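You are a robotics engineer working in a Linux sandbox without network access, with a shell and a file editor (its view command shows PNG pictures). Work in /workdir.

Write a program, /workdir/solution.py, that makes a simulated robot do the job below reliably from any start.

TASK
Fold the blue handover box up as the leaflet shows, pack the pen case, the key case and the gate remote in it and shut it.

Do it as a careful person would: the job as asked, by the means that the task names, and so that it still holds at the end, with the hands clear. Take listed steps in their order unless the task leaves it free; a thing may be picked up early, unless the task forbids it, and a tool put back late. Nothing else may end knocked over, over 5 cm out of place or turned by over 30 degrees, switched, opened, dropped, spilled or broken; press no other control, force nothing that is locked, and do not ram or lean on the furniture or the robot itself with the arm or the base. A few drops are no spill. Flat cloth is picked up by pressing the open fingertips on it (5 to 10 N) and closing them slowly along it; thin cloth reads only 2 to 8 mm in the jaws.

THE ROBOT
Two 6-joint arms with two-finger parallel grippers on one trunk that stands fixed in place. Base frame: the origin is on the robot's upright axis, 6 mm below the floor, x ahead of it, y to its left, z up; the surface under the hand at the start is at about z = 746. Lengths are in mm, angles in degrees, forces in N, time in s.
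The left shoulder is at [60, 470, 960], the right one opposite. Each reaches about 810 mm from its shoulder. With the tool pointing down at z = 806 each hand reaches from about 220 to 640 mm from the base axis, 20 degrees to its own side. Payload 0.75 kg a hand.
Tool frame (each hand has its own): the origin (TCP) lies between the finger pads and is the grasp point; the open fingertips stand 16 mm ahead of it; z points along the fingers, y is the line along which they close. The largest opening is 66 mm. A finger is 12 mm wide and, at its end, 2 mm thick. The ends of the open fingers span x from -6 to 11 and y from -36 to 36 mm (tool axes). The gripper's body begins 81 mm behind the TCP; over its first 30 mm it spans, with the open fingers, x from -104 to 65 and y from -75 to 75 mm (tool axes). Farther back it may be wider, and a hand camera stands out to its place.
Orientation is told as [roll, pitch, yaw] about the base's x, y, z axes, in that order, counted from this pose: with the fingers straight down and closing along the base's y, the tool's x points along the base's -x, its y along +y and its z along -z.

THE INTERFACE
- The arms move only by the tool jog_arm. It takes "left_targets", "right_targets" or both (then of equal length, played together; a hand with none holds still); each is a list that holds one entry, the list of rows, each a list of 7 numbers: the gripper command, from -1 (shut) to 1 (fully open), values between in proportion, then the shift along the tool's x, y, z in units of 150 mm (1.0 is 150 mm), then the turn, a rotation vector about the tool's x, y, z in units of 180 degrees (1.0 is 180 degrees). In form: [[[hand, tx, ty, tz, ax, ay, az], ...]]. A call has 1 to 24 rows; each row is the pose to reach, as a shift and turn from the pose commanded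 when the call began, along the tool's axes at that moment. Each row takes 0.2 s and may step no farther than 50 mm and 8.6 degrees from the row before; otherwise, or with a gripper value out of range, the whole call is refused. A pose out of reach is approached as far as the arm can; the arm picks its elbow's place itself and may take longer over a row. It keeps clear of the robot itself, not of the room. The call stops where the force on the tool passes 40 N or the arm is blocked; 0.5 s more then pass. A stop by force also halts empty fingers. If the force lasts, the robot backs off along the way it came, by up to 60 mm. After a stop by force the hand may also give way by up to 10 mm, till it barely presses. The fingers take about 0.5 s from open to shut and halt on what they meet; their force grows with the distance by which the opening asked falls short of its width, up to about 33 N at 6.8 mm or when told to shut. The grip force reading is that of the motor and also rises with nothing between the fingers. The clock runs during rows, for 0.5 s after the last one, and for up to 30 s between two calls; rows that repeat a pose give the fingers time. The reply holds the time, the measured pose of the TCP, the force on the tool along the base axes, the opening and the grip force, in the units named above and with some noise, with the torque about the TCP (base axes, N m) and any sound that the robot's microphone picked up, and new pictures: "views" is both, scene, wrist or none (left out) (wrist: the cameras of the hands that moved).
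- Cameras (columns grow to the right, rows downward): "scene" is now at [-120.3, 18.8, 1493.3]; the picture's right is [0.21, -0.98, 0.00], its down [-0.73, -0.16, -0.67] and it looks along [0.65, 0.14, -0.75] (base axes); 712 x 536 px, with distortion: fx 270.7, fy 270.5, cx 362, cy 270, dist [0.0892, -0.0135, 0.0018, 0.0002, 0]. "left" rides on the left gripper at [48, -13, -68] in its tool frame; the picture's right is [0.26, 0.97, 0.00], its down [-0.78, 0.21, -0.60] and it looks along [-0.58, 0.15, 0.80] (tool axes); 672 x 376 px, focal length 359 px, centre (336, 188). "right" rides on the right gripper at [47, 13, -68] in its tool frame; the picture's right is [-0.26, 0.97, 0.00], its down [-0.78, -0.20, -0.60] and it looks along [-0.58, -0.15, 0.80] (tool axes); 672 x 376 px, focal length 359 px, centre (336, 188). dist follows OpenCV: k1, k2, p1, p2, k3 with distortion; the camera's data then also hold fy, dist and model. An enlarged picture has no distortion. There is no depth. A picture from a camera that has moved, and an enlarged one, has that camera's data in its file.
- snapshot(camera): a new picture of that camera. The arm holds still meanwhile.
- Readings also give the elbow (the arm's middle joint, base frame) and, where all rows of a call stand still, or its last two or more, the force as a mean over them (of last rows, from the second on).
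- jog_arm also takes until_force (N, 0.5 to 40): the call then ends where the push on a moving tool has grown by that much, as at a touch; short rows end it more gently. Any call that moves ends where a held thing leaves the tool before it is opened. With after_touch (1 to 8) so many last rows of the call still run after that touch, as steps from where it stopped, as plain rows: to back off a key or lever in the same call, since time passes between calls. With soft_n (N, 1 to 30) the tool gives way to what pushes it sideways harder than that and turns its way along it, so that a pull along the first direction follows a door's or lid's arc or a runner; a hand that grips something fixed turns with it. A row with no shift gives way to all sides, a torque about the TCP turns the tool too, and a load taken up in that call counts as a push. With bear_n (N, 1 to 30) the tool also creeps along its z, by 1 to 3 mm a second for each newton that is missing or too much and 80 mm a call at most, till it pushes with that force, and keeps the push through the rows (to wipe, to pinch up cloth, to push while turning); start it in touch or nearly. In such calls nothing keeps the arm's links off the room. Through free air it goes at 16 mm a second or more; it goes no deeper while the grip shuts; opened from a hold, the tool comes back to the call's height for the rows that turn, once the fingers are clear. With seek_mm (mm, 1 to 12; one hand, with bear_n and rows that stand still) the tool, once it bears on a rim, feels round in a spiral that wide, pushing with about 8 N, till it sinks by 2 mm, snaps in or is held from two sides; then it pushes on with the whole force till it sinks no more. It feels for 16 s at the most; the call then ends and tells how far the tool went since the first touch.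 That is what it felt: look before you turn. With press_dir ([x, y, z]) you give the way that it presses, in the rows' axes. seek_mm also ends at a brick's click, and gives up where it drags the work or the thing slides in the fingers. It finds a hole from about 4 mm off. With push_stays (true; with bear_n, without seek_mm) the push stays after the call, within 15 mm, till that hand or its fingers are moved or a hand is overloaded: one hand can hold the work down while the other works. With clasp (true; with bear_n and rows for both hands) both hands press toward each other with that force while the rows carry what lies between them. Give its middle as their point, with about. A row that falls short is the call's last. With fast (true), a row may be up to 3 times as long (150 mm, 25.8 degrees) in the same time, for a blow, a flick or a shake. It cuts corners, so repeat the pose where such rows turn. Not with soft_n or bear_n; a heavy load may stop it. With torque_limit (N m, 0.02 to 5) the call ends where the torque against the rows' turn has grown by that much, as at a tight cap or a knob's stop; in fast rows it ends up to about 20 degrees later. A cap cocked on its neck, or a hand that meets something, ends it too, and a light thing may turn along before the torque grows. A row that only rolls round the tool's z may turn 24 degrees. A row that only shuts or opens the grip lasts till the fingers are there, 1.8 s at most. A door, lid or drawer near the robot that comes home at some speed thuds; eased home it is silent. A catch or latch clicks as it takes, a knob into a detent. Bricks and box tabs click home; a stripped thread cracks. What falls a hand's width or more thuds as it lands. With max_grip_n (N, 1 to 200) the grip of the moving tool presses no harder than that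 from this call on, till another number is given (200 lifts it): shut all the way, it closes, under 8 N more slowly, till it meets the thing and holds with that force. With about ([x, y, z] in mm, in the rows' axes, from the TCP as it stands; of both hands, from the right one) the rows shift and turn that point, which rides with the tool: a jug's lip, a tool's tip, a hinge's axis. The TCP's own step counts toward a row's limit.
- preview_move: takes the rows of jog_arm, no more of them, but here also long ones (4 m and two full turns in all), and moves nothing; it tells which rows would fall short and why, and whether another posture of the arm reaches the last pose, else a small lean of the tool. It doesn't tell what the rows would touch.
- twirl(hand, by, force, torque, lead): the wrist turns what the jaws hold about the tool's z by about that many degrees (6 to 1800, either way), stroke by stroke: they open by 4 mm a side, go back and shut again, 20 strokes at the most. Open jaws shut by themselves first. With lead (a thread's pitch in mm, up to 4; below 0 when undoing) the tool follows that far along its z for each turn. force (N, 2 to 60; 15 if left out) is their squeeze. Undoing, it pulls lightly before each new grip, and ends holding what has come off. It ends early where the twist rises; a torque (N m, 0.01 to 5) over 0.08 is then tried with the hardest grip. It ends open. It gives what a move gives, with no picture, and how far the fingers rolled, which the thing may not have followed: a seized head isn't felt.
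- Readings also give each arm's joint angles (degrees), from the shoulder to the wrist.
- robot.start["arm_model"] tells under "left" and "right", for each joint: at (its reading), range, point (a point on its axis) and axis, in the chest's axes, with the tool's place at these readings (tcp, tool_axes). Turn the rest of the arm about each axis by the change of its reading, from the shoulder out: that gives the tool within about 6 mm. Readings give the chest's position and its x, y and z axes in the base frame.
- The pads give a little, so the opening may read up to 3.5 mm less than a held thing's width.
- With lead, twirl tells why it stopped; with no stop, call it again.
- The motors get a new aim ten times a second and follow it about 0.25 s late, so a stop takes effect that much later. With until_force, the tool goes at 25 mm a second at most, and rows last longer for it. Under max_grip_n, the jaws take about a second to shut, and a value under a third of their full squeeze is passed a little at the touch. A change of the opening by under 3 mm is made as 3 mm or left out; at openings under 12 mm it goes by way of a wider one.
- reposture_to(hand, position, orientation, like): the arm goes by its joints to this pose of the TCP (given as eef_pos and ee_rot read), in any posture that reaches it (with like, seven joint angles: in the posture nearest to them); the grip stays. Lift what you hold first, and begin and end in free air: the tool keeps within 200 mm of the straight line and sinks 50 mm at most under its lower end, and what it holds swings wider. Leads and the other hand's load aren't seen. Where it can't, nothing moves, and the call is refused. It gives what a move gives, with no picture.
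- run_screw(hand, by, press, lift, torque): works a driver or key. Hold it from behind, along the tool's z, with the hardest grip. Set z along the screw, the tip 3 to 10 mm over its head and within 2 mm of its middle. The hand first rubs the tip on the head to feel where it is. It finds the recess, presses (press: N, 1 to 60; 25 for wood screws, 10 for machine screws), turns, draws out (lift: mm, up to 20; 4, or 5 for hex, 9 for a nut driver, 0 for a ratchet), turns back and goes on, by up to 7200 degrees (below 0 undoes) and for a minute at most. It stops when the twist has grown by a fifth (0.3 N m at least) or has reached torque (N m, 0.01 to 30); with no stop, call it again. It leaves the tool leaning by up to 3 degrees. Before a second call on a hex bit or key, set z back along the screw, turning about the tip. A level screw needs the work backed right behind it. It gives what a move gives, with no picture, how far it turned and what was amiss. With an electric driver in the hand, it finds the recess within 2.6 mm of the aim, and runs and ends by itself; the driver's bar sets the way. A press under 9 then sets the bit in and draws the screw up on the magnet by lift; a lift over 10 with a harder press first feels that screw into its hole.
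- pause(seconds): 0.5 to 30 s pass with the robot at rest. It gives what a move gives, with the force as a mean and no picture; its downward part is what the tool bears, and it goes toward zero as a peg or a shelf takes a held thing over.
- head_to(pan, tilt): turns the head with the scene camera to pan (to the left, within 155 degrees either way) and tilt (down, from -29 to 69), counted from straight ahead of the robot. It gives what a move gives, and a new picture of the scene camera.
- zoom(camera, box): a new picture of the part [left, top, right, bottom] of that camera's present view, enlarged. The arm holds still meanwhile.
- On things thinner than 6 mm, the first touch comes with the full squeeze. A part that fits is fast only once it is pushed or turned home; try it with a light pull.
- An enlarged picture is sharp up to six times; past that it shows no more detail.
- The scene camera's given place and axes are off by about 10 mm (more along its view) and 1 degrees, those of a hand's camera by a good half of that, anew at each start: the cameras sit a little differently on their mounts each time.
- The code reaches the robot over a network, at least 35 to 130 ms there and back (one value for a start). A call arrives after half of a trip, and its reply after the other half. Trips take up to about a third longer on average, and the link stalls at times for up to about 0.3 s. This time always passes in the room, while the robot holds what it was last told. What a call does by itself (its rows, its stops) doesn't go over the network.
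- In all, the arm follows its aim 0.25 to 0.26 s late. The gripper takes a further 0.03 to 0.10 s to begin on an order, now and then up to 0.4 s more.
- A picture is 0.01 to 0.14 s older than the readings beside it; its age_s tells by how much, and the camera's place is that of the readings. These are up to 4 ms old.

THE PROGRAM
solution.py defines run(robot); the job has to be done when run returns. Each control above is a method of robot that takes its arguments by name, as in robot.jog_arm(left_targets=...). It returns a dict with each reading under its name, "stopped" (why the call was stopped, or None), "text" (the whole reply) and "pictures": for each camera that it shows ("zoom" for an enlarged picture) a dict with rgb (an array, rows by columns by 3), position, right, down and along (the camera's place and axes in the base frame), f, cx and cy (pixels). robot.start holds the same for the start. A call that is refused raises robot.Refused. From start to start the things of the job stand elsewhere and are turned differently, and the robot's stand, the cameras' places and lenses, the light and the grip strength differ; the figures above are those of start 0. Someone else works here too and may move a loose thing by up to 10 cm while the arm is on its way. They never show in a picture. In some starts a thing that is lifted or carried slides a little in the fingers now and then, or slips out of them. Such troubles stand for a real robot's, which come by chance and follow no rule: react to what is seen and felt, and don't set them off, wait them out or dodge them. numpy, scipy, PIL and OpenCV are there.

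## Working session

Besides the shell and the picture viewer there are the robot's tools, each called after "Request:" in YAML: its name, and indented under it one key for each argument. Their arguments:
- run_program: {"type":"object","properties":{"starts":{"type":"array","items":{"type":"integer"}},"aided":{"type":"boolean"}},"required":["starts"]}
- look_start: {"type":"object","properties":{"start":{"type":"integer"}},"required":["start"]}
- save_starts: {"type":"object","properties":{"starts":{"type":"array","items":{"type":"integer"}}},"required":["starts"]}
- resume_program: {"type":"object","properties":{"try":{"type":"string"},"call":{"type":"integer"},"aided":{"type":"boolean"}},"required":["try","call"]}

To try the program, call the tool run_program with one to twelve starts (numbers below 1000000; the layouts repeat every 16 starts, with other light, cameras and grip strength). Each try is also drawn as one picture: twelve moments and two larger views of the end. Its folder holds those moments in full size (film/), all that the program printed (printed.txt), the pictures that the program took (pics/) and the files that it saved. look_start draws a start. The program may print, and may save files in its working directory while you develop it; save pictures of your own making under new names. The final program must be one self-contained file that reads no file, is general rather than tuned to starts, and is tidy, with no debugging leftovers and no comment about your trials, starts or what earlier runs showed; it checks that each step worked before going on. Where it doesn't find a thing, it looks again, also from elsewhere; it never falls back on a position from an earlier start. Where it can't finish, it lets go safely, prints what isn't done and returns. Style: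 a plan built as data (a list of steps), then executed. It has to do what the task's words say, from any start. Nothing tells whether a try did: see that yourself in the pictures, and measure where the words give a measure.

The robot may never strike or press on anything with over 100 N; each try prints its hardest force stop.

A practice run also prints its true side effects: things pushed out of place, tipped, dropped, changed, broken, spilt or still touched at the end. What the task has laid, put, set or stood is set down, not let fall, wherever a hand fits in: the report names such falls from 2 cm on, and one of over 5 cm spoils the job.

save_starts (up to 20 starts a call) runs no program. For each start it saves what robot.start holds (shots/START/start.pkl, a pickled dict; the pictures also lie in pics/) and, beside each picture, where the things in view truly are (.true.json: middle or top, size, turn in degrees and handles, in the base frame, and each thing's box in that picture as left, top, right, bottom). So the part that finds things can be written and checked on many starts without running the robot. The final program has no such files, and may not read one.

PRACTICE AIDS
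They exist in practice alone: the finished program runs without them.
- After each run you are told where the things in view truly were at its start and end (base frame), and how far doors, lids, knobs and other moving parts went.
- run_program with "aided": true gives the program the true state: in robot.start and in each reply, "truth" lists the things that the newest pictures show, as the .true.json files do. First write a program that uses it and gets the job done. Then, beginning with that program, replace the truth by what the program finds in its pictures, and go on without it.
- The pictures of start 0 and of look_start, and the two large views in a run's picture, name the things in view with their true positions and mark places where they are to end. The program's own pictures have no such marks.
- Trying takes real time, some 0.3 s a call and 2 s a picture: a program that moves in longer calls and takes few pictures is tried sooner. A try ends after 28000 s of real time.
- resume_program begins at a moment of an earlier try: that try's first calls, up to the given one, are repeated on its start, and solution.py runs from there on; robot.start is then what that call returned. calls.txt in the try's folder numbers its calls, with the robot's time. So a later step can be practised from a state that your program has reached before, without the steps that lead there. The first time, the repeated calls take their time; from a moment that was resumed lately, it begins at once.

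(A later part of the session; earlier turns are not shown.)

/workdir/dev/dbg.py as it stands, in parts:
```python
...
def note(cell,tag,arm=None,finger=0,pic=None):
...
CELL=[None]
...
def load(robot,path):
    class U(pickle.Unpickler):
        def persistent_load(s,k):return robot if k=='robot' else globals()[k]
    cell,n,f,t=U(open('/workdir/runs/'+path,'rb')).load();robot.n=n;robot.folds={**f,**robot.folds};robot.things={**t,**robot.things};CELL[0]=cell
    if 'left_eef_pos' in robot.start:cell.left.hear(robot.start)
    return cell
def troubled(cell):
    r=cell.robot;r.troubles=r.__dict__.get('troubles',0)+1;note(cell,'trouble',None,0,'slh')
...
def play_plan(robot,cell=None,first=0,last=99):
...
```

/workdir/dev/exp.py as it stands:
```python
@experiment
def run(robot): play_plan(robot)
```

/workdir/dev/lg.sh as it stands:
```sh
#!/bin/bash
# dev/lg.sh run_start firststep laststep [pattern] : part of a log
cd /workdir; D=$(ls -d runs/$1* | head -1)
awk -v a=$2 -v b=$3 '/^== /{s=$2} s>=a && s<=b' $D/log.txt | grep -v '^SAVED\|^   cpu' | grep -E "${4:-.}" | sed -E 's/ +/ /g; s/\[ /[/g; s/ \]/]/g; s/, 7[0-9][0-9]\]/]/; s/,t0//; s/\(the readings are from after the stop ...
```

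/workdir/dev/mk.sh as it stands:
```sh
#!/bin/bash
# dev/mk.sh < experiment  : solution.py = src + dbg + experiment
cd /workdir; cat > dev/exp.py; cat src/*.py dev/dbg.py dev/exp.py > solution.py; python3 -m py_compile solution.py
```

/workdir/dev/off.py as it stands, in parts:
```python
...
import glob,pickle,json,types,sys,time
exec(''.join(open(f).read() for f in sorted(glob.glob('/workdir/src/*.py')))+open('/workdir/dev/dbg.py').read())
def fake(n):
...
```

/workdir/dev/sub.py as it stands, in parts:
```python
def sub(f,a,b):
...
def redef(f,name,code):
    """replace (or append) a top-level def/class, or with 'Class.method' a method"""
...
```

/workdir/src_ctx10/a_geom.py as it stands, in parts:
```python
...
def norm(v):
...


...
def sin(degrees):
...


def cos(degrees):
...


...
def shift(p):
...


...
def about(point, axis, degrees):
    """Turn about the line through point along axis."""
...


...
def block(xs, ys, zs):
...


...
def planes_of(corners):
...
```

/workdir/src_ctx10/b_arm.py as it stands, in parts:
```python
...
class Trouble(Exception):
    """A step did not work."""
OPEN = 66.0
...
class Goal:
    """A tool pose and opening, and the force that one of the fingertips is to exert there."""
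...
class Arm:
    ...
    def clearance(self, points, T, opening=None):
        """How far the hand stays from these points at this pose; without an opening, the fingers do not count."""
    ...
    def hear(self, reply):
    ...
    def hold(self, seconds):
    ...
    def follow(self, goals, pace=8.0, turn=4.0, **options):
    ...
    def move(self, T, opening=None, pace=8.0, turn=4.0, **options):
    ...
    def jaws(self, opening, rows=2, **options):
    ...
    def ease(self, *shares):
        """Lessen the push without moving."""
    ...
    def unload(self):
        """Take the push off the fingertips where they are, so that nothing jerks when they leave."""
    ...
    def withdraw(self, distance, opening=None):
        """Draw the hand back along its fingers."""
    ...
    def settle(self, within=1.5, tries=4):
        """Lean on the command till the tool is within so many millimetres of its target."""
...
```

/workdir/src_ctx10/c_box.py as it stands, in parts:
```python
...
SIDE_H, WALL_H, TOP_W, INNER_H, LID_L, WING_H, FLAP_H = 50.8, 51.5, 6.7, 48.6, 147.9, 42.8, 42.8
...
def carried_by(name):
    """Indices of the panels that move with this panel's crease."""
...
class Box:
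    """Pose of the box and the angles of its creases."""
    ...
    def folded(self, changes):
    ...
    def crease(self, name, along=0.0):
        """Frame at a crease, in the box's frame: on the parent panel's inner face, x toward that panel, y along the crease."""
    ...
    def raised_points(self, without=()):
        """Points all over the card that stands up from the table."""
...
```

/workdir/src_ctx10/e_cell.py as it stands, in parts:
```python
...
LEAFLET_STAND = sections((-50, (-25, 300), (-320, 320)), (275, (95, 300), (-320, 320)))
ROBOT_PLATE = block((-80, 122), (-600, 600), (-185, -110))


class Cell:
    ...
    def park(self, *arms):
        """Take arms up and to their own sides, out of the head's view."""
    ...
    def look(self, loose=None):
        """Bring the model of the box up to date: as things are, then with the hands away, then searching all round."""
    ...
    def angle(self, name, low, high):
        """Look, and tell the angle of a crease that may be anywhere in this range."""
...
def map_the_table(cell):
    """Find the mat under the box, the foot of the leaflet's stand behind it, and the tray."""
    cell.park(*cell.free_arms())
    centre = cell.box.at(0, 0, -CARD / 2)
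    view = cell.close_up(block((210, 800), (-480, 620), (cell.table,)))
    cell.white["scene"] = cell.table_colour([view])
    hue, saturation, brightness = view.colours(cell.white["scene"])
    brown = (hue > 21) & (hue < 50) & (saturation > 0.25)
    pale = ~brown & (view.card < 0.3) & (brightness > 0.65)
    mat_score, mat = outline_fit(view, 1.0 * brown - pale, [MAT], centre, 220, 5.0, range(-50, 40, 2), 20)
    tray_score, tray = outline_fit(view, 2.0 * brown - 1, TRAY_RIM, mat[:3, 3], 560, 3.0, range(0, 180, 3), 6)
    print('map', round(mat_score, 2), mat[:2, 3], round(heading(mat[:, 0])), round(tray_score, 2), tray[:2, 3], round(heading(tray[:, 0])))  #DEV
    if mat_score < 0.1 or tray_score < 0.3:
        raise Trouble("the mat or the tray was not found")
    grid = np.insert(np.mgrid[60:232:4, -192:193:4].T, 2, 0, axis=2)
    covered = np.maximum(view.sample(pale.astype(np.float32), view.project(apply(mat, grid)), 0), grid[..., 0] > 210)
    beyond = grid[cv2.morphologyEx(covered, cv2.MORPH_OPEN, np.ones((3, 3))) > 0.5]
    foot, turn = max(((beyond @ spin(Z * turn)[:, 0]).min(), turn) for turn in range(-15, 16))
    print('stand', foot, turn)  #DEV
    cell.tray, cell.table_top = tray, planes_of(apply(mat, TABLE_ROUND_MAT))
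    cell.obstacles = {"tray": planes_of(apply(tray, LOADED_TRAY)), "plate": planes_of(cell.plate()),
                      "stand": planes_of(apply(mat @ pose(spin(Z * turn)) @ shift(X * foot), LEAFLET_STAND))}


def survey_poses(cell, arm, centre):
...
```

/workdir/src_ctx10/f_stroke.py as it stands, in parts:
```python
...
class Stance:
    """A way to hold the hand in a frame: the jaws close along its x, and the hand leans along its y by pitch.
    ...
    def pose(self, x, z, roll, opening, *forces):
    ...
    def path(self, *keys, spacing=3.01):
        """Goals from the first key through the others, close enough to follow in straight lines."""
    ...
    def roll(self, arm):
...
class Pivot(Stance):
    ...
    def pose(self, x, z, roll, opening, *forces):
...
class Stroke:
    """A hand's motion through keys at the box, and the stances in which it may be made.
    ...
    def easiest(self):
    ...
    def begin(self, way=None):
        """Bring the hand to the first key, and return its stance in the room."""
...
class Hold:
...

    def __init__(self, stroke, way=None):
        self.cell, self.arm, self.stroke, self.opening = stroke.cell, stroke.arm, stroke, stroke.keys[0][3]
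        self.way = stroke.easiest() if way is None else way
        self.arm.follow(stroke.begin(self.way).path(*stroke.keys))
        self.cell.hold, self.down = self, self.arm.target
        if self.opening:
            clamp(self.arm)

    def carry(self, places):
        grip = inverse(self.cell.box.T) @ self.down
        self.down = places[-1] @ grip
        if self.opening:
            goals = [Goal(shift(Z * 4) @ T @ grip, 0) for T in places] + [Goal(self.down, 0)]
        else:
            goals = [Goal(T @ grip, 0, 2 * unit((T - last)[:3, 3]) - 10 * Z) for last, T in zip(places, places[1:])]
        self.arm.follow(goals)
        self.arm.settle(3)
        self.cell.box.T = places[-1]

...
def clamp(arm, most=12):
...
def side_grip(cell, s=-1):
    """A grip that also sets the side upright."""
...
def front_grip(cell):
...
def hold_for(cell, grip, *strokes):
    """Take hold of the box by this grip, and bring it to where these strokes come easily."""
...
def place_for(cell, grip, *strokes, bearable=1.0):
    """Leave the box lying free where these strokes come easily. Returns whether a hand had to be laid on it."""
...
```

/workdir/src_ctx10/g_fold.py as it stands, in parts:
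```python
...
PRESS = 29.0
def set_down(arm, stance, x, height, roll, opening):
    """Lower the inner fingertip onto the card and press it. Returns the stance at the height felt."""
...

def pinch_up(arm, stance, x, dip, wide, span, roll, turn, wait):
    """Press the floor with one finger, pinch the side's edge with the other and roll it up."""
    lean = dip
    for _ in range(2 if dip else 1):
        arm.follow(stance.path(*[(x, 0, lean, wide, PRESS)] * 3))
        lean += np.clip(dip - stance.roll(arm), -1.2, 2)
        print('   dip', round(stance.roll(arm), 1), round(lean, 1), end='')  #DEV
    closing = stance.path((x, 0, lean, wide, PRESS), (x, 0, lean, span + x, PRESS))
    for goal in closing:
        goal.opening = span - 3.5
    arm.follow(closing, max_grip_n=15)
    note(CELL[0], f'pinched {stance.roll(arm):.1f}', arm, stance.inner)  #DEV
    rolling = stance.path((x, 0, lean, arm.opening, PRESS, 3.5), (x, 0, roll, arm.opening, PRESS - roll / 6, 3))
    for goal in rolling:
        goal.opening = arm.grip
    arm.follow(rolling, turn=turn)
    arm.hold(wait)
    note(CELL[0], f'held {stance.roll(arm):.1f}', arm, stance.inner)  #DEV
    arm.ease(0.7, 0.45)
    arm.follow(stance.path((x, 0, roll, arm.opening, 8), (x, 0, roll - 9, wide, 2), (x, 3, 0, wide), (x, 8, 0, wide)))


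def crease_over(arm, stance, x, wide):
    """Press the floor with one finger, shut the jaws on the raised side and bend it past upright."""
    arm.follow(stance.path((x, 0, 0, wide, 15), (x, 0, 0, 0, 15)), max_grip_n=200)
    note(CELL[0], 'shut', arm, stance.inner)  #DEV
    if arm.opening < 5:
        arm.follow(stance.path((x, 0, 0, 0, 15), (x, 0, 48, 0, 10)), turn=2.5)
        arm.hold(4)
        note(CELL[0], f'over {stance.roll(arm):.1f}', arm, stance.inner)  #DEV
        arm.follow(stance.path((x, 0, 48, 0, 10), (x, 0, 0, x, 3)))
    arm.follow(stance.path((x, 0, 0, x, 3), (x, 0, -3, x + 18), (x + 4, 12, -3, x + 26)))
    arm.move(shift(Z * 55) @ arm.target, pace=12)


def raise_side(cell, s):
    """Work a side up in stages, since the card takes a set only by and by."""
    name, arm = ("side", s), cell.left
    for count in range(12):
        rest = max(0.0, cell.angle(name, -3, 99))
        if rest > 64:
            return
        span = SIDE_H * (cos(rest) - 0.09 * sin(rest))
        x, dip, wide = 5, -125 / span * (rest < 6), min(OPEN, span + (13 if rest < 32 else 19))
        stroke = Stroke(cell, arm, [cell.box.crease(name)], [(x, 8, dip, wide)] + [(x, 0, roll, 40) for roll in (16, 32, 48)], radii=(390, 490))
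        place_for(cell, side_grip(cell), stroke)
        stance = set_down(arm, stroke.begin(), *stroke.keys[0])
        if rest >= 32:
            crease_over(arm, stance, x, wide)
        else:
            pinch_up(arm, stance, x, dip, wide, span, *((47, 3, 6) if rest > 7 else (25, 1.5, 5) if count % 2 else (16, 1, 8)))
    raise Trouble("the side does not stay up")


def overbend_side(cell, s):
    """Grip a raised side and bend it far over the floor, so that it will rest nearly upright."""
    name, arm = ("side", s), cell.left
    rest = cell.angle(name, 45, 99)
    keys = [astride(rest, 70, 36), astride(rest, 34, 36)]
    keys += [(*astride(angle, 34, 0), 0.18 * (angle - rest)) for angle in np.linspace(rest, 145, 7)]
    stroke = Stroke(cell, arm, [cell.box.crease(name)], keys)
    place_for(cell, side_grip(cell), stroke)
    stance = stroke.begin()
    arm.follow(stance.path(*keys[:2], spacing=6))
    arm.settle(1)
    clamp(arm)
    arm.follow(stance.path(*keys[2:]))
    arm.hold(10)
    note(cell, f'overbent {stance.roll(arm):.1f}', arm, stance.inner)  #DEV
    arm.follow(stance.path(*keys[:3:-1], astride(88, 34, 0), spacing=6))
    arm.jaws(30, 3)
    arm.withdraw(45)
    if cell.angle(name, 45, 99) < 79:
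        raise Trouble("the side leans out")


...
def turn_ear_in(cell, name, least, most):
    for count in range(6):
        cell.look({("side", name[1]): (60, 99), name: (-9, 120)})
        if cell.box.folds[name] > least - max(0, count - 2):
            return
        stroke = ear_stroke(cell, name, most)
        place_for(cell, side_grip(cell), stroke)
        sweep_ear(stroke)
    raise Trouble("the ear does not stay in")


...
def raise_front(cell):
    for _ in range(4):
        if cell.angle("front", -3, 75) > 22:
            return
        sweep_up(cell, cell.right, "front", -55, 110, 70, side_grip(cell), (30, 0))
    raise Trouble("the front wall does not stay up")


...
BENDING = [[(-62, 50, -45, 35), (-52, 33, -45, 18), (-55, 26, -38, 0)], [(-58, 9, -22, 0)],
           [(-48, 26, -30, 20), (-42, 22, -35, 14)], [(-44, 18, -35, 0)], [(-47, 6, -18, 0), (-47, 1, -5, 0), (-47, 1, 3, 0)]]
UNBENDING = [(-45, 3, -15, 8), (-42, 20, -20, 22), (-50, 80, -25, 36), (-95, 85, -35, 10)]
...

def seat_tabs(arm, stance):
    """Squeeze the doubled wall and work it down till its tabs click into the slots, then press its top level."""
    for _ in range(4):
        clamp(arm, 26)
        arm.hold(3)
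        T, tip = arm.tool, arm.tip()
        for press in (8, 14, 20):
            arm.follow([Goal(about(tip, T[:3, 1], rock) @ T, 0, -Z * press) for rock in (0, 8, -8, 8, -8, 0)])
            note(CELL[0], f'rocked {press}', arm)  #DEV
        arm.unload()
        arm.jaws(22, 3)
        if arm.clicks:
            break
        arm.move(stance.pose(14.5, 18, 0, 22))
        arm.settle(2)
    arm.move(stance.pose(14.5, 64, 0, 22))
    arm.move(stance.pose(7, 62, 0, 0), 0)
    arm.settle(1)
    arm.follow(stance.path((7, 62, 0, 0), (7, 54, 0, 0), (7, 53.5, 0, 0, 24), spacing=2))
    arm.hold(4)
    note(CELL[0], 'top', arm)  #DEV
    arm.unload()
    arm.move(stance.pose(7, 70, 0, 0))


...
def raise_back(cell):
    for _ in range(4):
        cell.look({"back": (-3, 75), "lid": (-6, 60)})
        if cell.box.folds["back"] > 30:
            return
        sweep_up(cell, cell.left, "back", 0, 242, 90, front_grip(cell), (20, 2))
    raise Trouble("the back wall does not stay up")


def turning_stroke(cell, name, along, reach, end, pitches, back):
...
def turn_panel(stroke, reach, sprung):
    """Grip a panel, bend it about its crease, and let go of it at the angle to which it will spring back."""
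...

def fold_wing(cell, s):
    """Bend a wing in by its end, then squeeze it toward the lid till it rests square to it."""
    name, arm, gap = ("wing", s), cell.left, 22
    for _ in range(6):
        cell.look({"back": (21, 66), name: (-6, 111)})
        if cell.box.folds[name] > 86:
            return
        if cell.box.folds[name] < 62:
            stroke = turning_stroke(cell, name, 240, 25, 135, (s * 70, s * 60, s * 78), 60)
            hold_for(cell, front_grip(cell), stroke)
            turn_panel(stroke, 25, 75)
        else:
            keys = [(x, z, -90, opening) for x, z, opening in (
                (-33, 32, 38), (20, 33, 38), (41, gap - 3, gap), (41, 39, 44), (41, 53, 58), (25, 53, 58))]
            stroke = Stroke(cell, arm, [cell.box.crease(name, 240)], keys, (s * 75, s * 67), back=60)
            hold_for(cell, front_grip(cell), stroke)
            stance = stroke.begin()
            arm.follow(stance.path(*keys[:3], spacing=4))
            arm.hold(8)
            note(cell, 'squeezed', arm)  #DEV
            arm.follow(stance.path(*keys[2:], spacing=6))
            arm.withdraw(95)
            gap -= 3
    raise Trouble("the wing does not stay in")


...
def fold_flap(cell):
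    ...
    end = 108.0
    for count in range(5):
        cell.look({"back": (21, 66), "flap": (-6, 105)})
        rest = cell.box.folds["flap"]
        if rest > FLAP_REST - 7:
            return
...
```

View /workdir/pics/m.png

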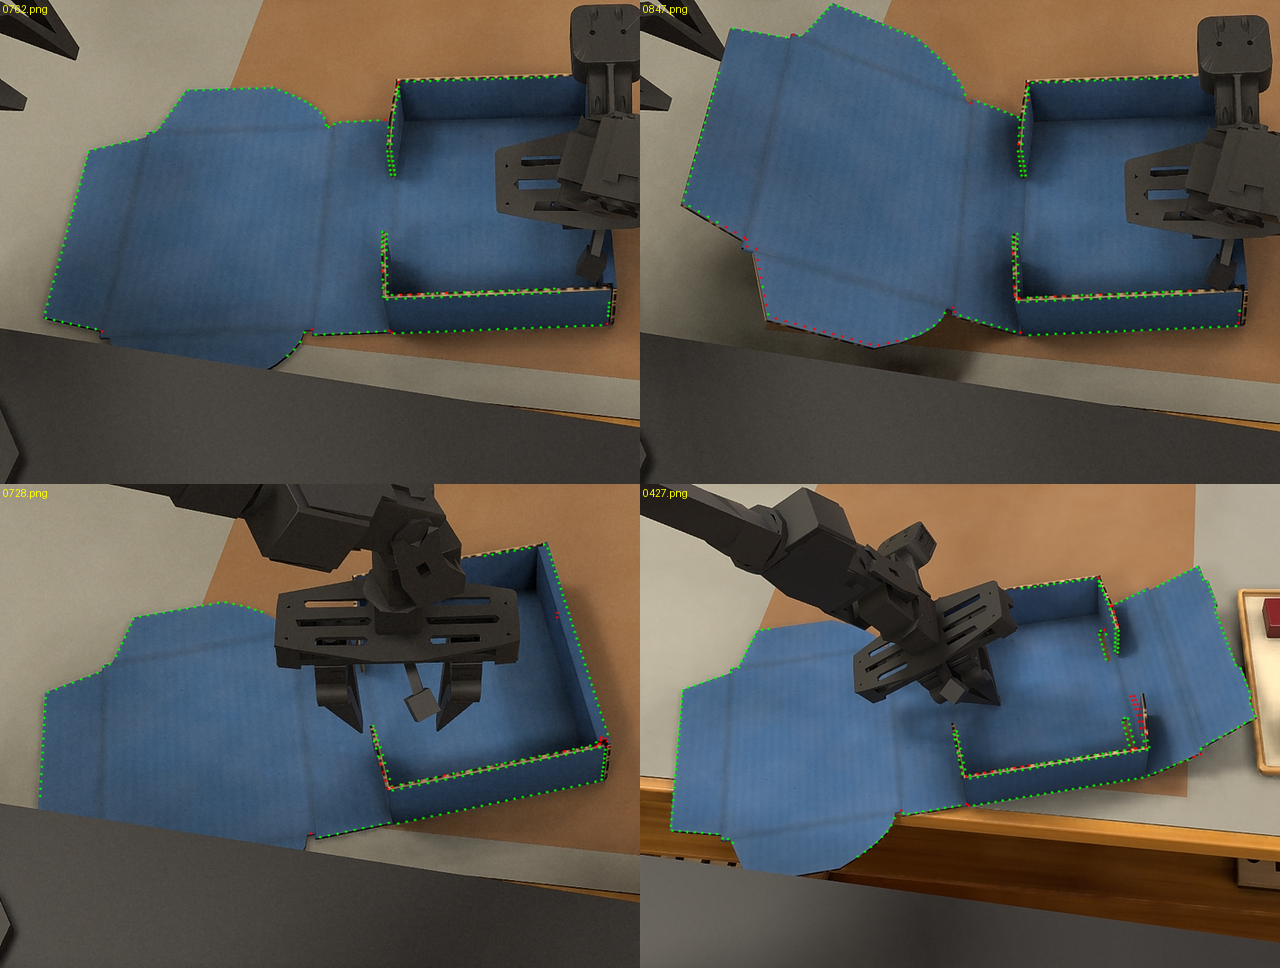

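```bash
cd /workdir && dev/lg.sh 084_start3 4 4 'pinched|held|plan|While|stroke' | sed -E 's/dip -?[0-9.]+ -?[0-9.]+ //g' | cut -c1-110 | head -40; for s in 0 4 5; do dev/lg.sh 084_start$s 4 4 'pinched|held|stroke' | sed -E 's/dip -?[0-9.]+ -?[0-9.]+ //g' | cut -c1-100 | head -3; done
```

```text
 plan 0.3 [391. 154.] 26 [0.0, 0.0]
 stroke left 0 1 0 0.0
 stroke left 0 1 0 0.0
 dip -1.6 -4.2[66] pinched -2.4 tip [-89.1 0.5 2.2] F [2.4 2.8 27.7] w 55.4 12.6 
[68] held 14.5 tip [-90.3 -0.2 2.8] F [-4.9 1.6 24.6] w 45.4 0.0 
 stroke left 0 1 0 0.0
 dip -1.8 -4.3[80] pinched -2.5 tip [-91.8 0.2 2.2] F [3.8 -1.5 20.6] w 53.2 12.4 
[82] held 22.4 tip [-92.9 -0.1 3.1] F [-7.2 -0.4 20.6] w 46.2 0.1 
 stroke left 0 1 0 0.0
While trying to raise the box's left side: the left arm was stopped
 stroke left 0 1 0 0.0
 dip -1.7 -4.0[105] pinched -2.5 tip [-88.6 0.4 2.5] F [2.9 1.6 28.4] w 55.6 13.3 
[107] held 14.5 tip [-89.5 -0.4 3.] F [-4.9 2.3 25.5] w 48.9 0.0 
 stroke left 0 1 0 0.0
 dip -1.9 -4.2[119] pinched -2.4 tip [-89.4 0.1 2.3] F [2.1 1.1 23.6] w 55.6 12.8 
[121] held 22.4 tip [-90.1 -0.5 3.2] F [-5.8 -1.9 19.2] w 46.2 0.0 
 stroke left 0 1 0 0.0
 dip -1.9 -4.2[131] pinched -2.3 tip [-90.2 -0.8 2.5] F [1.9 1.8 27.9] w 54.3 12.5 
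[133] held 14.7 tip [-91.1 -1.2 2.9] F [-5.3 3.3 26.6] w 45.6 0.0 
 stroke left 0 1 0 0.0
 dip -1.8 -3.9[142] pinched -2.3 tip [-89. -0.7 2.4] F [0.5 1.5 30.1] w 55.4 12.6 
[144] held 22.5 tip [-90.2 -1. 3.4] F [-5.9 0.4 25.5] w 45.6 0.1 
 stroke left 0 1 0 0.0
 dip -1.9 -3.8[152] pinched -2.2 tip [-88.1 -0.3 2.2] F [2.5 2.9 30.6] w 56.4 12.3 
[154] held 14.0 tip [-89.2 -0.7 2.8] F [-4.8 2.7 26.] w 45.6 0.0 
 stroke left 0 1 0 0.0
 dip -1.8 -4.3[166] pinched -2.5 tip [-91. -0.2 2.1] F [2.1 0. 20.9] w 54.0 13.0 
[168] held 22.4 tip [-91.7 -0.7 3.1] F [-6.1 0.5 21.1] w 47.0 0.1 
 stroke left 0 1 0 0.0
 dip -1.9 -4.1[179] pinched -2.6 tip [-89.3 1.8 2.3] F [1.8 4.2 34.2] w 54.5 12.9 
[181] held 14.3 tip [-90. 1.2 2.9] F [-5.4 2.4 27.4] w 47.8 0.2 
 stroke left 0 1 0 0.0
 dip -1.7 -4.2[193] pinched -2.7 tip [-89.7 -0.8 2.5] F [2.2 -1.2 23.] w 55.6 12.7 
[195] held 22.3 tip [-90. -0.3 3.4] F [-6. -2.7 20.6] w 45.9 0.2 
 stroke left 0 1 0 0.0
 dip -1.7 -4.4[206] pinched -2.6 tip [-90.3 0.9 2.6] F [1.1 2.8 32.2] w 53.7 12.9 
While trying to raise the box's left side: the left arm was stopped
 stroke left 0 1 0 0.0
 dip -1.8 -4.1[221] pinched -2.5 tip [-87.7 0.5 2.6] F [0.8 4.7 28.2] w 56.4 12.9 
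[223] held 14.5 tip [-88.5 -0.1 3.1] F [-6.4 3. 27.2] w 54.8 12.7 L=18.4
 stroke left 0 1 0 0.2
 dip -2.3 -2.8[56] pinched -2.4 tip [-90.6 1. 2.1] F [-2.5 2.2 27.9] w 55.1 9.3 
[58] held 15.2 tip [-89.6 0.7 2.5] F [-8.2 1.1 26.9] w 54.1 13.6 L=19.3
 stroke left 0 1 0 0.0
 stroke left 0 1 0 0.4
 dip -2.1 -3.3[66] pinched -2.5 tip [-92.8 -0.6 1.8] F [1.9 -0.3 24.5] w 53.8 16.6 
 stroke left 0 1 0 0.0
 stroke left 0 1 0 0.4
 dip -2.2 -3.1[69] pinched -2.5 tip [-90.6 1. 3.2] F [1.6 0.8 22.8] w 55.2 12.6 
```

```bash
cd /workdir && for s in 0 3 4 5; do echo start $s; dev/lg.sh 084_start$s 4 6 'pinched|held|==' | awk '/pinched/{p=$0} /held/{print p " || " $0} /==/{print}' | sed -E 's/tip \[([^ ]+) [^ ]+ ([^]]+)\]/\1 \2/g; s/F \[([^ ]+) [^ ]+ ([^]]+)\]/F\1,\2/g; s/\[[0-9]+\]//g; s/pinched/P/; s/held/H/' | grep -E 'dip|side$' | cut -c1-140 | awk -v s=$s '{ if (s!=3 || NR<5 || NR>10) print }'; done; grep calib runs/084_start{0,3,4,5}/log.txt | grep left | cut -c1-150; grep TXT runs/084_start3/log.txt | head -3 | cut -c1-200
```

```text
start 0
== 4 raise the box's left side
 dip -2.3 -2.6 dip -2.3 -2.8 P -2.4 -90.6 2.1 F-2.5,27.9 w 55.1 9.3  ||  H 15.2 -89.6 2.5 F-8.2,26.9 w 54.1 13.6 L=19.3
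 dip 0.0 -0.0 P 0.1 -89.1 2.1 F-0.5,26.2 w 55.4 12.9  ||  H 24.3 -91.5 2.9 F-9.4,27.3 w 50.8 10.5 L=31.3
 dip -0.2 0.2 P 0.6 -90.8 2.1 F-4.5,28.4 w 53.5 12.5  ||  H 45.6 -93.3 3.8 F-11.7,25.8 w 46.5 11.3 L=59.5
== 6 raise the box's right side
 dip -1.4 -3.5 dip -1.8 -4.1 P -2.4 91.5 2.1 F1.3,25.1 w 53.1 12.5  ||  H 14.4 89. 2.6 F7.7,22.8 w 50.5 9.1 R=17.2
 dip -1.1 -3.7 dip -1.8 -4.3 P -2.5 92.2 2.2 F2.,15.6 w 53.1 13.1  ||  H 22.4 87.9 2.9 F6.3,16.3 w 48.5 6.1 R=29.1
 dip 0.4 -0.4 P 0.2 88.2 2.4 F1.6,27.2 w 56.1 12.7  ||  H 43.7 89.6 3.5 F6.9,25.2 w 47.5 11.5 R=54.8
 dip 0.9 -0.9 P 0.2 90.9 2.2 F0.3,22.6 w 48.2 12.9  ||  H 43.5 86.6 3.4 F4.8,25.3 w 38.3 0.1 R=81.3
start 3
== 4 raise the box's left side
 dip -1.5 -3.4 dip -1.6 -4.2 P -2.4 -89.1 2.2 F2.4,27.7 w 55.4 12.6  ||  H 14.5 -90.3 2.8 F-4.9,24.6 w 45.4 0.0 
 dip -1.1 -3.7 dip -1.8 -4.3 P -2.5 -91.8 2.2 F3.8,20.6 w 53.2 12.4  ||  H 22.4 -92.9 3.1 F-7.2,20.6 w 46.2 0.1 
 dip -1.6 -3.3 dip -1.7 -4.0 P -2.5 -88.6 2.5 F2.9,28.4 w 55.6 13.3  ||  H 14.5 -89.5 3. F-4.9,25.5 w 48.9 0.0 
 dip -1.4 -3.5 dip -1.7 -4.2 P -2.7 -89.7 2.5 F2.2,23. w 55.6 12.7  ||  H 22.3 -90. 3.4 F-6.,20.6 w 45.9 0.2 
 dip -1.4 -3.5 dip -1.8 -4.1 P -2.5 -87.7 2.6 F0.8,28.2 w 56.4 12.9  ||  H 14.5 -88.5 3.1 F-6.4,27.2 w 54.8 12.7 L=18.4
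 dip 1.4 -1.2 P 0.4 -90.8 2.4 F-0.1,24.2 w 54.3 12.6  ||  H 23.0 -91.8 3.4 F-7.9,23.3 w 48.9 5.0 L=26.1
 dip 0.9 -0.9 P 0.3 -88.5 2.6 F1.6,28.3 w 55.9 13.0  ||  H 43.8 -89.9 4.6 F-7.2,26.6 w 47.8 11.8 L=50.1
 dip 1.1 -1.1 P 0.3 -89.5 2.6 F0.1,27.4 w 49.7 16.1  ||  H 43.6 -92.1 4.9 F-8.4,25.1 w 41.9 11.7 L=70.4
 dip 1.1 -1.1 P 0.3 -89.5 2.6 F0.1,27.4 w 49.7 16.1  ||  TXT 258 stopped in row 5 (left hand): the H thing left the tool
== 6 raise the box's right side
 dip -1.5 -3.4 dip -2.3 -3.6 P -2.6 93. 3.8 F4.,21.9 w 52.7 13.0  ||  H 13.9 89.9 3.9 F8.2,22.2 w 50.2 8.5 R=16.4
 dip -1.9 -3.1 dip -1.9 -3.6 P -2.7 91.1 3.6 F3.5,19.6 w 53.2 12.4  ||  H 22.0 86.7 4.2 F7.2,19.1 w 49.4 4.4 R=27.7
 dip 0.4 -0.4 P -0.1 89.1 3.5 F1.4,20.2 w 55.1 12.1  ||  H 42.9 85.3 5. F6.6,23.5 w 47.2 8.8 R=53.6
 dip 0.4 -0.4 P -0.1 88.7 3.7 F-0.9,30.9 w 50.2 16.0  ||  H 43.6 89.9 4.5 F6.1,31.5 w 37.5 0.0 R=86.4
start 4
== 4 raise the box's left side
 dip -1.9 -3.0 dip -2.1 -3.3 P -2.5 -92.8 1.8 F1.9,24.5 w 53.8 16.6  ||  H 14.8 -91.7 2.2 F-7.3,26.3 w 52.9 12.5 L=18.2
 dip -2.0 -3.0 dip -2.2 -3.3 P -2.4 -91.5 1.9 F-1.6,23.9 w 56.0 12.9  ||  H 23.5 -91.6 2.8 F-6.7,22.2 w 50.6 9.5 L=32.0
 dip 0.3 -0.3 P 0.3 -91.1 1.8 F0.1,23.3 w 53.8 13.5  ||  H 44.4 -94.6 3.6 F-11.1,23.2 w 46.5 9.9 L=59.6
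 dip 0.3 -0.3 P 0.3 -91.1 1.8 F0.1,23.3 w 53.8 13.5  ||  TXT 98 stopped in row 5 (left hand): the H thing left the tool
== 6 raise the box's right side
 dip -1.6 -3.3 dip -1.8 -4.0 P -2.4 90.2 1.7 F0.9,25.5 w 55.0 13.9  ||  H 14.4 88.2 2.2 F6.7,22.3 w 52.6 13.0 R=17.4
 dip -1.5 -3.4 dip -1.7 -4.2 P -2.7 89.4 1.8 F0.4,22.9 w 55.2 13.0  ||  H 22.7 86.1 2.3 F5.9,24.7 w 50.1 4.1 R=29.2
 dip 0.8 -0.8 P 0.3 88.4 1.6 F2.1,24. w 55.6 14.3  ||  H 43.6 84.9 3.5 F5.1,25.1 w 46.8 2.6 R=54.4
 dip 0.7 -0.7 P 0.1 89.1 1.6 F-0.9,27.3 w 42.6 6.9 R=40.3 ||  H 43.2 83.4 2.9 F5.4,25.1 w 36.7 0.1 R=88.8
start 5
== 4 raise the box's left side
 dip -2.1 -2.9 dip -2.2 -3.1 P -2.5 -90.6 3.2 F1.6,22.8 w 55.2 12.6  ||  H 14.8 -89.6 3.2 F-8.1,24.8 w 54.3 13.3 L=18.9
 dip 0.2 -0.2 P -0.1 -89.2 3.2 F0.3,24.3 w 55.0 12.5  ||  H 23.4 -91.9 3.4 F-9.1,23.8 w 49.7 10.1 L=29.7
 dip 0.0 -0.0 P 0.1 -89. 3.3 F-0.9,25.3 w 54.3 12.4  ||  H 44.5 -92.7 4.5 F-9.8,24. w 46.6 8.9 L=57.0
 dip 0.1 -0.1 P 0.1 -90.4 3.3 F0.,24.9 w 42.7 8.2 L=37.7 ||  H 44.2 -89.9 3.7 F-8.5,22.8 w 35.4 0.0 L=88.9
== 6 raise the box's right side
 dip -1.2 -3.7 dip -2.0 -4.1 P -2.5 89.4 2.5 F0.4,25.5 w 56.5 12.5  ||  H 14.8 87.1 3. F7.9,22.5 w 55.4 13.2 R=19.8
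 dip 0.3 -0.3 P 0.7 87.4 2.3 F2.6,23.5 w 58.1 12.8  ||  H 22.7 87.3 3.5 F7.5,18.2 w 49.5 11.0 R=27.4
 dip 0.7 -0.7 P 0.4 88. 2.5 F3.5,24.2 w 57.2 12.6  ||  H 44.2 85.6 4.4 F6.8,23.2 w 46.9 12.3 R=52.7
 dip 0.6 -0.6 P 0.4 88.2 2.7 F2.2,23.8 w 51.7 12.4  ||  H 44.2 85.2 4.1 F6.3,23.3 w 41.4 7.0 R=72.9
runs/084_start0/log.txt:== 2 calibrate the left hand
runs/084_start0/log.txt:calib left 7 7 [-0.7 -0.2  0.3  1.4 -0.4  0.8] [ -3.7 -12.9   6.6] [1.4 1.5 1.7 1.8 1.3 2.  3. ]
runs/084_start3/log.txt:== 2 calibrate the left hand
runs/084_start3/log.txt:calib left 7 7 [-0.3 -0.4  0.  -3.9 -3.2 -1.1] [ -4.3  -8.3 -12.3] [1.2 2.  1.2 2.7 2.4 1.7 3.5]
runs/084_start4/log.txt:== 2 calibrate the left hand
runs/084_start4/log.txt:calib left 7 7 [-0.3 -0.1  0.2  0.9  1.6  0.8] [ 11.3 -12.1   4.9] [1.4 1.1 2.  1.2 1.9 2.2 1.9]
runs/084_start5/log.txt:== 2 calibrate the left hand
runs/084_start5/log.txt:calib left 7 7 [-0.5  0.2 -0.4  1.9 -0.7  2.2] [ -1.    4.4 -12.4] [1.3 1.3 2.  1.2 2.2 4.6 1. ]
  TXT 91 stopped in row 2 (left hand): the force on the tool passed its limit at 44 N (the readings are from after the stop); the commanded pose is now the measured one
  TXT 207 stopped in row 3 (left hand): the force on the tool passed its limit at 44 N (the readings are from after the stop); the commanded pose is now the measured one
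  TXT 258 stopped in row 5 (left hand): the held thing left the tool; the commanded pose is now the measured one
```

```bash
cd /workdir && bash dev/ed.sh <<'E'
redef('g_fold.py','pinch_up','''
def pinch_up(arm, stance, x, dip, wide, span, squeeze, roll, turn, wait):
    """Press the floor with one finger, pinch the side's edge with the other and roll it up. Returns whether the pinch held."""
    lean = dip
    for _ in range(2 if dip else 1):
        arm.follow(stance.path(*[(x, 0, lean, wide, PRESS)] * 3))
        lean += np.clip(dip - stance.roll(arm), -1.2, 2)
        print('   dip', round(stance.roll(arm), 1), round(lean, 1), end='')  #DEV
    closing = stance.path((x, 0, lean, wide, PRESS), (x, 0, lean, span + x, PRESS))
    for goal in closing:
        goal.opening = span - 3.5
    arm.follow(closing, max_grip_n=squeeze)
    note(CELL[0], f'pinched {stance.roll(arm):.1f}', arm, stance.inner)  #DEV
    rolling = stance.path((x, 0, lean, arm.opening, PRESS, 3.5), (x, 0, roll, arm.opening, PRESS - roll / 6, 3))
    for goal in rolling:
        goal.opening = arm.grip
    arm.follow(rolling, turn=turn)
    held = arm.reply[arm.side + "_finger_force"] > 2
    arm.hold(wait if held else 0.5)
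    note(CELL[0], f'held {stance.roll(arm):.1f}', arm, stance.inner)  #DEV
    arm.ease(0.7, 0.45)
    arm.follow(stance.path((x, 0, roll, arm.opening, 8), (x, 0, roll - 9, wide, 2), (x, 3, 0, wide), (x, 8, 0, wide)))
    return held
''')
sub('g_fold.py','''(x, 0, 48, 0, 10)), turn=2.5)''','''(x, 0, 32, 0, 10)), turn=2.5)''')
sub('g_fold.py','''stance.path((x, 0, 48, 0, 10), (x, 0, 0, x, 3))''','''stance.path((x, 0, 32, 0, 10), (x, 0, 0, x, 3))''')
redef('g_fold.py','raise_side','''
def raise_side(cell, s):
    """Work a side up in stages, since the card takes a set only by and by."""
    name, arm, held, slips = ("side", s), cell.left, False, 0
    for _ in range(12):
        rest = max(0.0, cell.angle(name, -3, 99))
        if rest > 58:
            return
        span = SIDE_H * (cos(rest) - 0.09 * sin(rest))
        x, dip, wide = 5, -125 / span * (rest < 6), min(OPEN, span + (13 if rest < 32 else 19))
        stroke = Stroke(cell, arm, [cell.box.crease(name)], [(x, 8, dip, wide)] + [(x, 0, roll, 40) for roll in (16, 32, 48)], radii=(390, 490))
        place_for(cell, side_grip(cell), stroke)
        stance = set_down(arm, stroke.begin(), *stroke.keys[0])
        if rest >= 32:
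            crease_over(arm, stance, x, wide)
        else:
            stage = (47, 3, 6) if rest > 7 else (25, 1.5, 5) if held else (16, 1, 8)
            held = pinch_up(arm, stance, x, dip, wide, span, (17, 21, 14)[slips % 3], *stage)
            slips += not held
    raise Trouble("the side does not stay up")
''')
sub('g_fold.py','''    arm.withdraw(45)
''','''    arm.withdraw(45)
    cell.box = cell.box.folded({("front ear", s): -8.0, ("back ear", s): -8.0})
''')
sub('g_fold.py','name: (-9, 120)','name: (-15, 120)')
sub('g_fold.py','''[(-47, 6, -18, 0), (-47, 1, -5, 0), (-47, 1, 3, 0)]]''','''[(-47, 6, -18, 0, 3), (-47, 1, -5, 0, 6), (-47, 1, 16, 0, 7)]]''')
redef('g_fold.py','seat_tabs','''
def seat_tabs(arm, stance):
    """Squeeze the doubled wall and work it down till its tabs are at the slots, then press them home by its top."""
    clamp(arm, 26)
    arm.hold(3)
    T, tip = arm.tool, arm.tip()
    for count, press in enumerate((8, 14, 20, 10, 10, 10, 10)):
        if count > 2 and arm.opening < 10:
            break
        arm.follow([Goal(about(tip, T[:3, 1], rock) @ T, 0, -Z * press) for rock in (0, 8, -8, 8, -8, 0)])
        note(CELL[0], f'rocked {press}', arm)  #DEV
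    arm.unload()
    arm.jaws(26, 3)
    note(CELL[0], 'opened', arm)  #DEV
    arm.move(stance.pose(16.5, 64, 0, 26))
    arm.move(stance.pose(7, 62, 0, 0), 0)
    arm.settle(1)
    arm.follow(stance.path((7, 62, 0, 0), (7, 54, 0, 0), (7, 53.5, 0, 0, 26), spacing=2))
    arm.hold(4)
    note(CELL[0], 'top', arm)  #DEV
    arm.unload()
    arm.move(stance.pose(7, 70, 0, 0))
''')
sub('g_fold.py','front_grip(cell), (20, 2))','front_grip(cell), (26, 3))')
redef('g_fold.py','fold_wing','''
def fold_wing(cell, s):
    """Grip a wing by its end and bend it nearly onto the lid, so that it will rest square to it."""
    name, end = ("wing", s), 153.0
    for _ in range(5):
        cell.look({"back": (21, 66), "flap": (-27, 6), name: (-6, 111)})
        rest = cell.box.folds[name]
        if rest > 86:
            return
        end += 3 * (rest > 70)
        stroke = turning_stroke(cell, name, 250, 27, end, (s * 72, s * 66, s * 77), 60)
        hold_for(cell, front_grip(cell), stroke)
        turn_panel(stroke, 27, 90)
    raise Trouble("the wing does not stay in")
''')
sub('g_fold.py','"flap": (-6, 105)','"flap": (-27, 105)')
redef('f_stroke.py','Hold.__init__','''
    def __init__(self, stroke, way=None):
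        self.cell, self.arm, self.stroke, self.opening = stroke.cell, stroke.arm, stroke, stroke.keys[0][3]
        self.way = stroke.easiest() if way is None else way
        self.cell.park(self.arm.partner)
        self.arm.follow(stroke.begin(self.way).path(*stroke.keys))
        self.cell.hold = self
        if self.opening:
            self.arm.settle(2.5, 2)
            clamp(self.arm)
        self.down = shift(Z * (self.arm.tool - self.arm.target)[2, 3]) @ self.arm.target
''')
sub('f_stroke.py','''    def carry(self, places):
''','''    def carry(self, places):
        self.cell.park(self.arm.partner)
''')
sub('e_cell.py','''ROBOT_PLATE = block((-80, 122), (-600, 600), (-185, -110))
''','''ROBOT_PLATE = block((-80, 122), (-600, 600), (-185, -110))
SHOULDER = block((-75, 75), (-75, 75), (-110, 60))
''')
sub('e_cell.py','''shift(X * foot), LEAFLET_STAND))}
''','''shift(X * foot), LEAFLET_STAND))}
    cell.obstacles.update({arm.side: planes_of(SHOULDER + arm.shoulder) for arm in cell.arms})
''')
sub('i_run.py','''    for _ in range(4):
        try:
            step''','''    for _ in range(6):
        try:
            step''')
E
sed -i 's/^MAXT=6/MAXT=12/' dev/dbg.py
python3 - <<'E'
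s=open('/workdir/dev/dbg.py').read()
s=s.replace("    if 'left_eef_pos' in robot.start:cell.left.hear(robot.start)\n","    if 'left_eef_pos' in robot.start:cell.left.hear(robot.start)\n    cell.obstacles.update({arm.side: planes_of(SHOULDER + arm.shoulder) for arm in cell.arms})\n")
open('/workdir/dev/dbg.py','w').write(s)
E
cat > /tmp/w.py <<'E'
exec(open('/workdir/dev/off.py').read())
class R: start={};folds={};things={}
cell=load(R(),'084_start0/state_13.pkl');arm=cell.right
box=Box(np.eye(4),cell.box.folds).folded({('front ear',-1):78,('front ear',1):80,'front':0});P=box.raised_points(carried_by('front'))
for along in(5,-10,-20,-30,-45):
  print(along,[[round(arm.clearance(P,Stance(box.crease('front',along),p,i).pose(-47,1,16,0),3)) for i in(1,-1)] for p in(-15,-25,-33,-40)])
E
python3 /tmp/w.py
```

```text
5 [[4, 7], [1, 0], [0, 0], [0, -4]]
-10 [[3, 1], [1, 1], [1, 1], [1, -3]]
-20 [[2, 2], [2, 2], [1, 1], [1, -6]]
-30 [[2, 2], [2, 2], [2, -2], [-4, -8]]
-45 [[3, 3], [3, 1], [0, 0], [0, 0]]
```

```bash
cd /workdir && cat >> dev/dbg.py <<'E'
def which(robot,paths):
    class U(pickle.Unpickler):
        def persistent_load(s,k):return robot if k=='robot' else globals()[k]
    def d(p):
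        r=U(open('/workdir/runs/'+p,'rb')).load()[0].left.reply
        return sum(norm(np.subtract(r[k],robot.start[k])) for k in('left_eef_pos','right_eef_pos','clock') if k in robot.start)
    return min(paths,key=d)
def resume(robot,*items):
    """items: (run, step, last)"""
    P={f'{r}/state_{s}.pkl':(s,l) for r,s,l in items};p=which(robot,P);print('RESUME',p)
    play_plan(robot,load(robot,p),P[p][0]+1,P[p][1])
E
bash dev/mk.sh <<'E'
@experiment
def run(robot):
  print([k for k in robot.start][:8])
  resume(robot,('084_start4',13,14),('084_start0',17,25),('084_start5',13,14))
E
```

```text
(no output)
```

Request:
resume_program:
  try: "084_start4"
  call: 416
  aided: true

```text
start 4: the program ran to its end; ended at 1155 s after 73 calls; force stops 0; side effects: none; picture: runs/085_start4/film.png
truly, at the start (base frame, mm): blue handover box middle [433.0, 88.0, 749.0], turned -2.0 degrees; pen case middle [443.0, -246.0, 762.0], turned -86.0 degrees; blue handover box inside top [433.0, 89.0, 750.0], turned -2.0 degrees; key case middle [314.0, -226.0, 762.0], turned -83.0 degrees; gate remote middle [380.0, -268.0, 761.0], turned -95.0 degrees; handover goods tray middle [379.0, -248.0, 752.0], turned -88.0 degrees; blue handover box left side middle [313.0, 91.0, 749.0], turned to 0.0 degrees (shut 90.0, open 0.0); blue handover box left front ear middle [310.0, -14.0, 749.0], turned to -0.0 degrees (shut 90.0, open 0.0); blue handover box left back ear middle [316.0, 195.0, 749.0], turned to 0.0 degrees (shut 90.0, open 0.0); blue handover box front wall middle [430.0, -17.0, 749.0], turned to -0.0 degrees (shut 90.0, open 0.0); blue handover box wall top middle [429.0, -46.0, 749.0], turned to -0.0 degrees (shut 90.0, open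 0.0); blue handover box back wall middle [436.0, 192.0, 749.0], turned to -0.0 degrees (shut 90.0, open 0.0); blue handover box inner wall middle [428.0, -74.0, 749.0], turned to -0.0 degrees (shut 90.0, open 0.0); blue handover box left lid wing middle [330.0, 298.0, 749.0], turned to 0.0 degrees (shut 90.0, open 0.0); blue handover box lid middle [439.0, 292.0, 749.0], turned to 0.0 degrees (shut 90.0, open 0.0); blue handover box right side middle [552.0, 84.0, 749.0], turned to 0.0 degrees (shut 90.0, open 0.0)
truly, at the end (base frame, mm): blue handover box middle [377.0, 138.0, 749.0], turned 30.0 degrees; pen case middle [443.0, -246.0, 762.0], turned -86.0 degrees; blue handover box inside top [376.0, 139.0, 751.0], turned 30.0 degrees; gate remote middle [380.0, -268.0, 761.0], turned -95.0 degrees; blue handover box lid flap middle [225.0, 396.0, 749.0], turned to 0.0 degrees (shut 90.0, open 0.0); blue handover box right lid wing middle [366.0, 372.0, 749.0], turned to 0.5 degrees (shut 90.0, open 0.0); blue handover box lid middle [273.0, 314.0, 749.0], turned to 0.0 degrees (shut 90.0, open 0.0); handover goods tray middle [379.0, -248.0, 752.0], turned -88.0 degrees; blue handover box right back ear middle [395.0, 236.0, 775.0], turned to 89.9 degrees (shut 90.0, open 0.0); blue handover box left lid wing middle [178.0, 262.0, 749.0], turned to -1.4 degrees (shut 90.0, open 0.0); blue handover box back wall middle [324.0, 228.0, 749.0], turned to -0.0 degrees (shut 90.0, open 0.0)
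truly, parts that move: blue handover box left side turns from 90 (shut) to 0 (open) degrees: 0 at the start, 0 to 144.7 on the way, 89.5 at the end; blue handover box left front ear turns from 90 (shut) to 0 (open) degrees: -0 at the start, -19.2 to 131.9 on the way, 89.6 at the end; blue handover box left back ear turns from 90 (shut) to 0 (open) degrees: 0 at the start, -19.5 to 143.7 on the way, 85.1 at the end; blue handover box front wall turns from 90 (shut) to 0 (open) degrees: -0 at the start, -0 to 89.9 on the way, 89.4 at the end; blue handover box wall top turns from 90 (shut) to 0 (open) degrees: -0 at the start, -0 to 88.4 on the way, 88.3 at the end; blue handover box back wall turns from 90 (shut) to 0 (open) degrees: -0 at the start, -4.1 to 0.2 on the way, -0 at the end; blue handover box inner wall turns from 90 (shut) to 0 (open) degrees: -0 at the start, -0 to 109 on the way, 90.9 at the end; blue handover box left lid wing turns from 90 (shut) to 0 (open) degrees: 0 at the start, -2 to 0 on the way, -1.4 at the end
```

```bash
cd /workdir; dev/lg.sh 085_start4 14 14 'bent|rolled -(4|3|5|6|7)[0-9],[1-5]|clamp|rocked|top|opened|TXT|While' | cut -c1-130 | tail -n +4
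```

```text
[443] bent tip [-6.6 -125.1 20.8] F [-9.1 -3. 4.6] w 3.9 23.9 F=21.1 T=9.7 I=25.2
[444] bent tip [-5.5 -126. 3.8] F [-1.7 -1. 7.3] w 3.8 24.5 F=-0.0 T=80.5 I=27.0
[445] bent tip [-5.5 -125.9 3.9] F [2.3 -0.3 7.3] w 3.6 23.9 T=81.7
[459] rolled -40,54 x-0.7 tip [-15.9 -42.6 49.2] F [6.2 3. 4.9] w 51.5 2.1 L=87.9 R=87.8 LF=89.5 RF=89.7 T=70.4 I=41.2
[460] rolled -39,43 x-0.4 tip [-15.8 -43.3 40.1] F [-3.2 -0.8 8.6] w 47.1 1.2 L=89.7 R=90.0 F=80.9 T=67.2 I=57.2
[461] rolled -43,33 x0.1 tip [-16.9 -43.7 30.] F [-3.7 -0.3 4.1] w 40.6 1.3 F=85.0 T=68.9 I=67.3
[462] rolled -52,23 x0.2 tip [-20.4 -49. 20.1] F [-1.8 0.9 2.7] w 29.6 2.0 F=87.7 T=81.0 I=69.5
[463] rolled -64,17 x-0.2 tip [-19.6 -58.2 16.8] F [-3.2 0.1 4.] w 19.4 10.7 F=88.7 T=86.4 I=77.8
[464] rolled -73,16 x-1.0 tip [-19.5 -62.3 17.3] F [0. 2.6 9.4] w 15.5 20.8 T=76.8 I=92.7
[465] clamp tip [-19.4 -70.1 17.2] F [-0.3 3. 11.8] w 15.3 20.0 I=93.7
[467] rocked 8 tip [-20.4 -72.8 13.8] F [-2.2 -1.9 4.8] w 8.5 18.1 F=89.9 T=71.1 I=109.0
[468] rocked 14 tip [-22.3 -72.8 9.4] F [-1. -1.8 6.6] w 8.5 18.4 T=73.0 I=107.2
[469] rocked 20 tip [-25.8 -72.7 4.1] F [-0.1 -0.8 11.5] w 8.5 18.8 T=75.2 I=105.1
[472] opened tip [-24.7 -75.5 3.6] F [1.7 0.9 5.7] w 26.1 0.1 I=103.9
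 TXT 476 heard: click, click
[477] top tip [-16.2 -70.4 54.8] F [6.5 1.8 23.5] w 0.0 16.6 T=88.1 I=91.1
```

Request:
resume_program:
  try: "084_start0"
  call: 511
  aided: true

```text
start 0: the program ran to its end; ended at 1862 s after 309 calls; force stops 1, the hardest at 55 N; side effects: none; picture: runs/086_start0/film.png
truly, at the start (base frame, mm): blue handover box middle [463.0, 194.0, 748.0], turned -6.0 degrees; pen case middle [538.0, -149.0, 761.0], turned -81.0 degrees; blue handover box inside top [464.0, 196.0, 749.0], turned -6.0 degrees; key case middle [408.0, -139.0, 761.0], turned -78.0 degrees; gate remote middle [477.0, -176.0, 760.0], turned -90.0 degrees; blue handover box left front ear middle [333.0, 103.0, 748.0], turned to -0.0 degrees (shut 90.0, open 0.0); blue handover box left side middle [344.0, 207.0, 748.0], turned to 0.0 degrees (shut 90.0, open 0.0); handover goods tray middle [475.0, -156.0, 751.0], turned -83.0 degrees; blue handover box front wall middle [452.0, 90.0, 748.0], turned to -0.0 degrees (shut 90.0, open 0.0); blue handover box wall top middle [449.0, 61.0, 748.0], turned to -0.0 degrees (shut 90.0, open 0.0); blue handover box left back ear middle [356.0, 311.0, 748.0], turned to 0.0 degrees (shut 90.0, open 0.0); blue handover box inner wall middle [446.0, 33.0, 748.0], turned to -0.0 degrees (shut 90.0, open 0.0); blue handover box back wall middle [475.0, 298.0, 748.0], turned to -0.0 degrees (shut 90.0, open 0.0); blue handover box right front ear middle [571.0, 77.0, 748.0], turned to -0.0 degrees (shut 90.0, open 0.0); blue handover box right side middle [582.0, 181.0, 748.0], turned to 0.0 degrees (shut 90.0, open 0.0); blue handover box left lid wing middle [377.0, 412.0, 748.0], turned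 to 0.0 degrees (shut 90.0, open 0.0)
truly, at the end (base frame, mm): blue handover box middle [458.0, 6.0, 748.0], turned 17.0 degrees; pen case middle [454.0, 21.0, 759.0], turned -168.0 degrees; blue handover box inside top [457.0, 8.0, 749.0], turned 17.0 degrees; key case middle [426.0, -27.0, 759.0], turned -167.0 degrees; gate remote middle [513.0, -17.0, 758.0], turned -158.0 degrees
truly, parts that move: blue handover box left front ear turns from 90 (shut) to 0 (open) degrees: -0 at the start, -18.1 to 135.4 on the way, 89.6 at the end; blue handover box left side turns from 90 (shut) to 0 (open) degrees: 0 at the start, 0 to 144.2 on the way, 91.5 at the end; blue handover box front wall turns from 90 (shut) to 0 (open) degrees: -0 at the start, -0.1 to 90.4 on the way, 89.5 at the end; blue handover box wall top turns from 90 (shut) to 0 (open) degrees: -0 at the start, -0.1 to 96.5 on the way, 84.7 at the end; blue handover box left back ear turns from 90 (shut) to 0 (open) degrees: 0 at the start, -18.4 to 146.6 on the way, 89.5 at the end; blue handover box inner wall turns from 90 (shut) to 0 (open) degrees: -0 at the start, -0 to 105.9 on the way, 94.5 at the end; blue handover box back wall turns from 90 (shut) to 0 (open) degrees: -0 at the start, -2.6 to 90.5 on the way, 87.4 at the end; blue handover box right front ear turns from 90 (shut) to 0 (open) degrees: -0 at the start, -19.5 to 144.3 on the way, 89.6 at the end
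```

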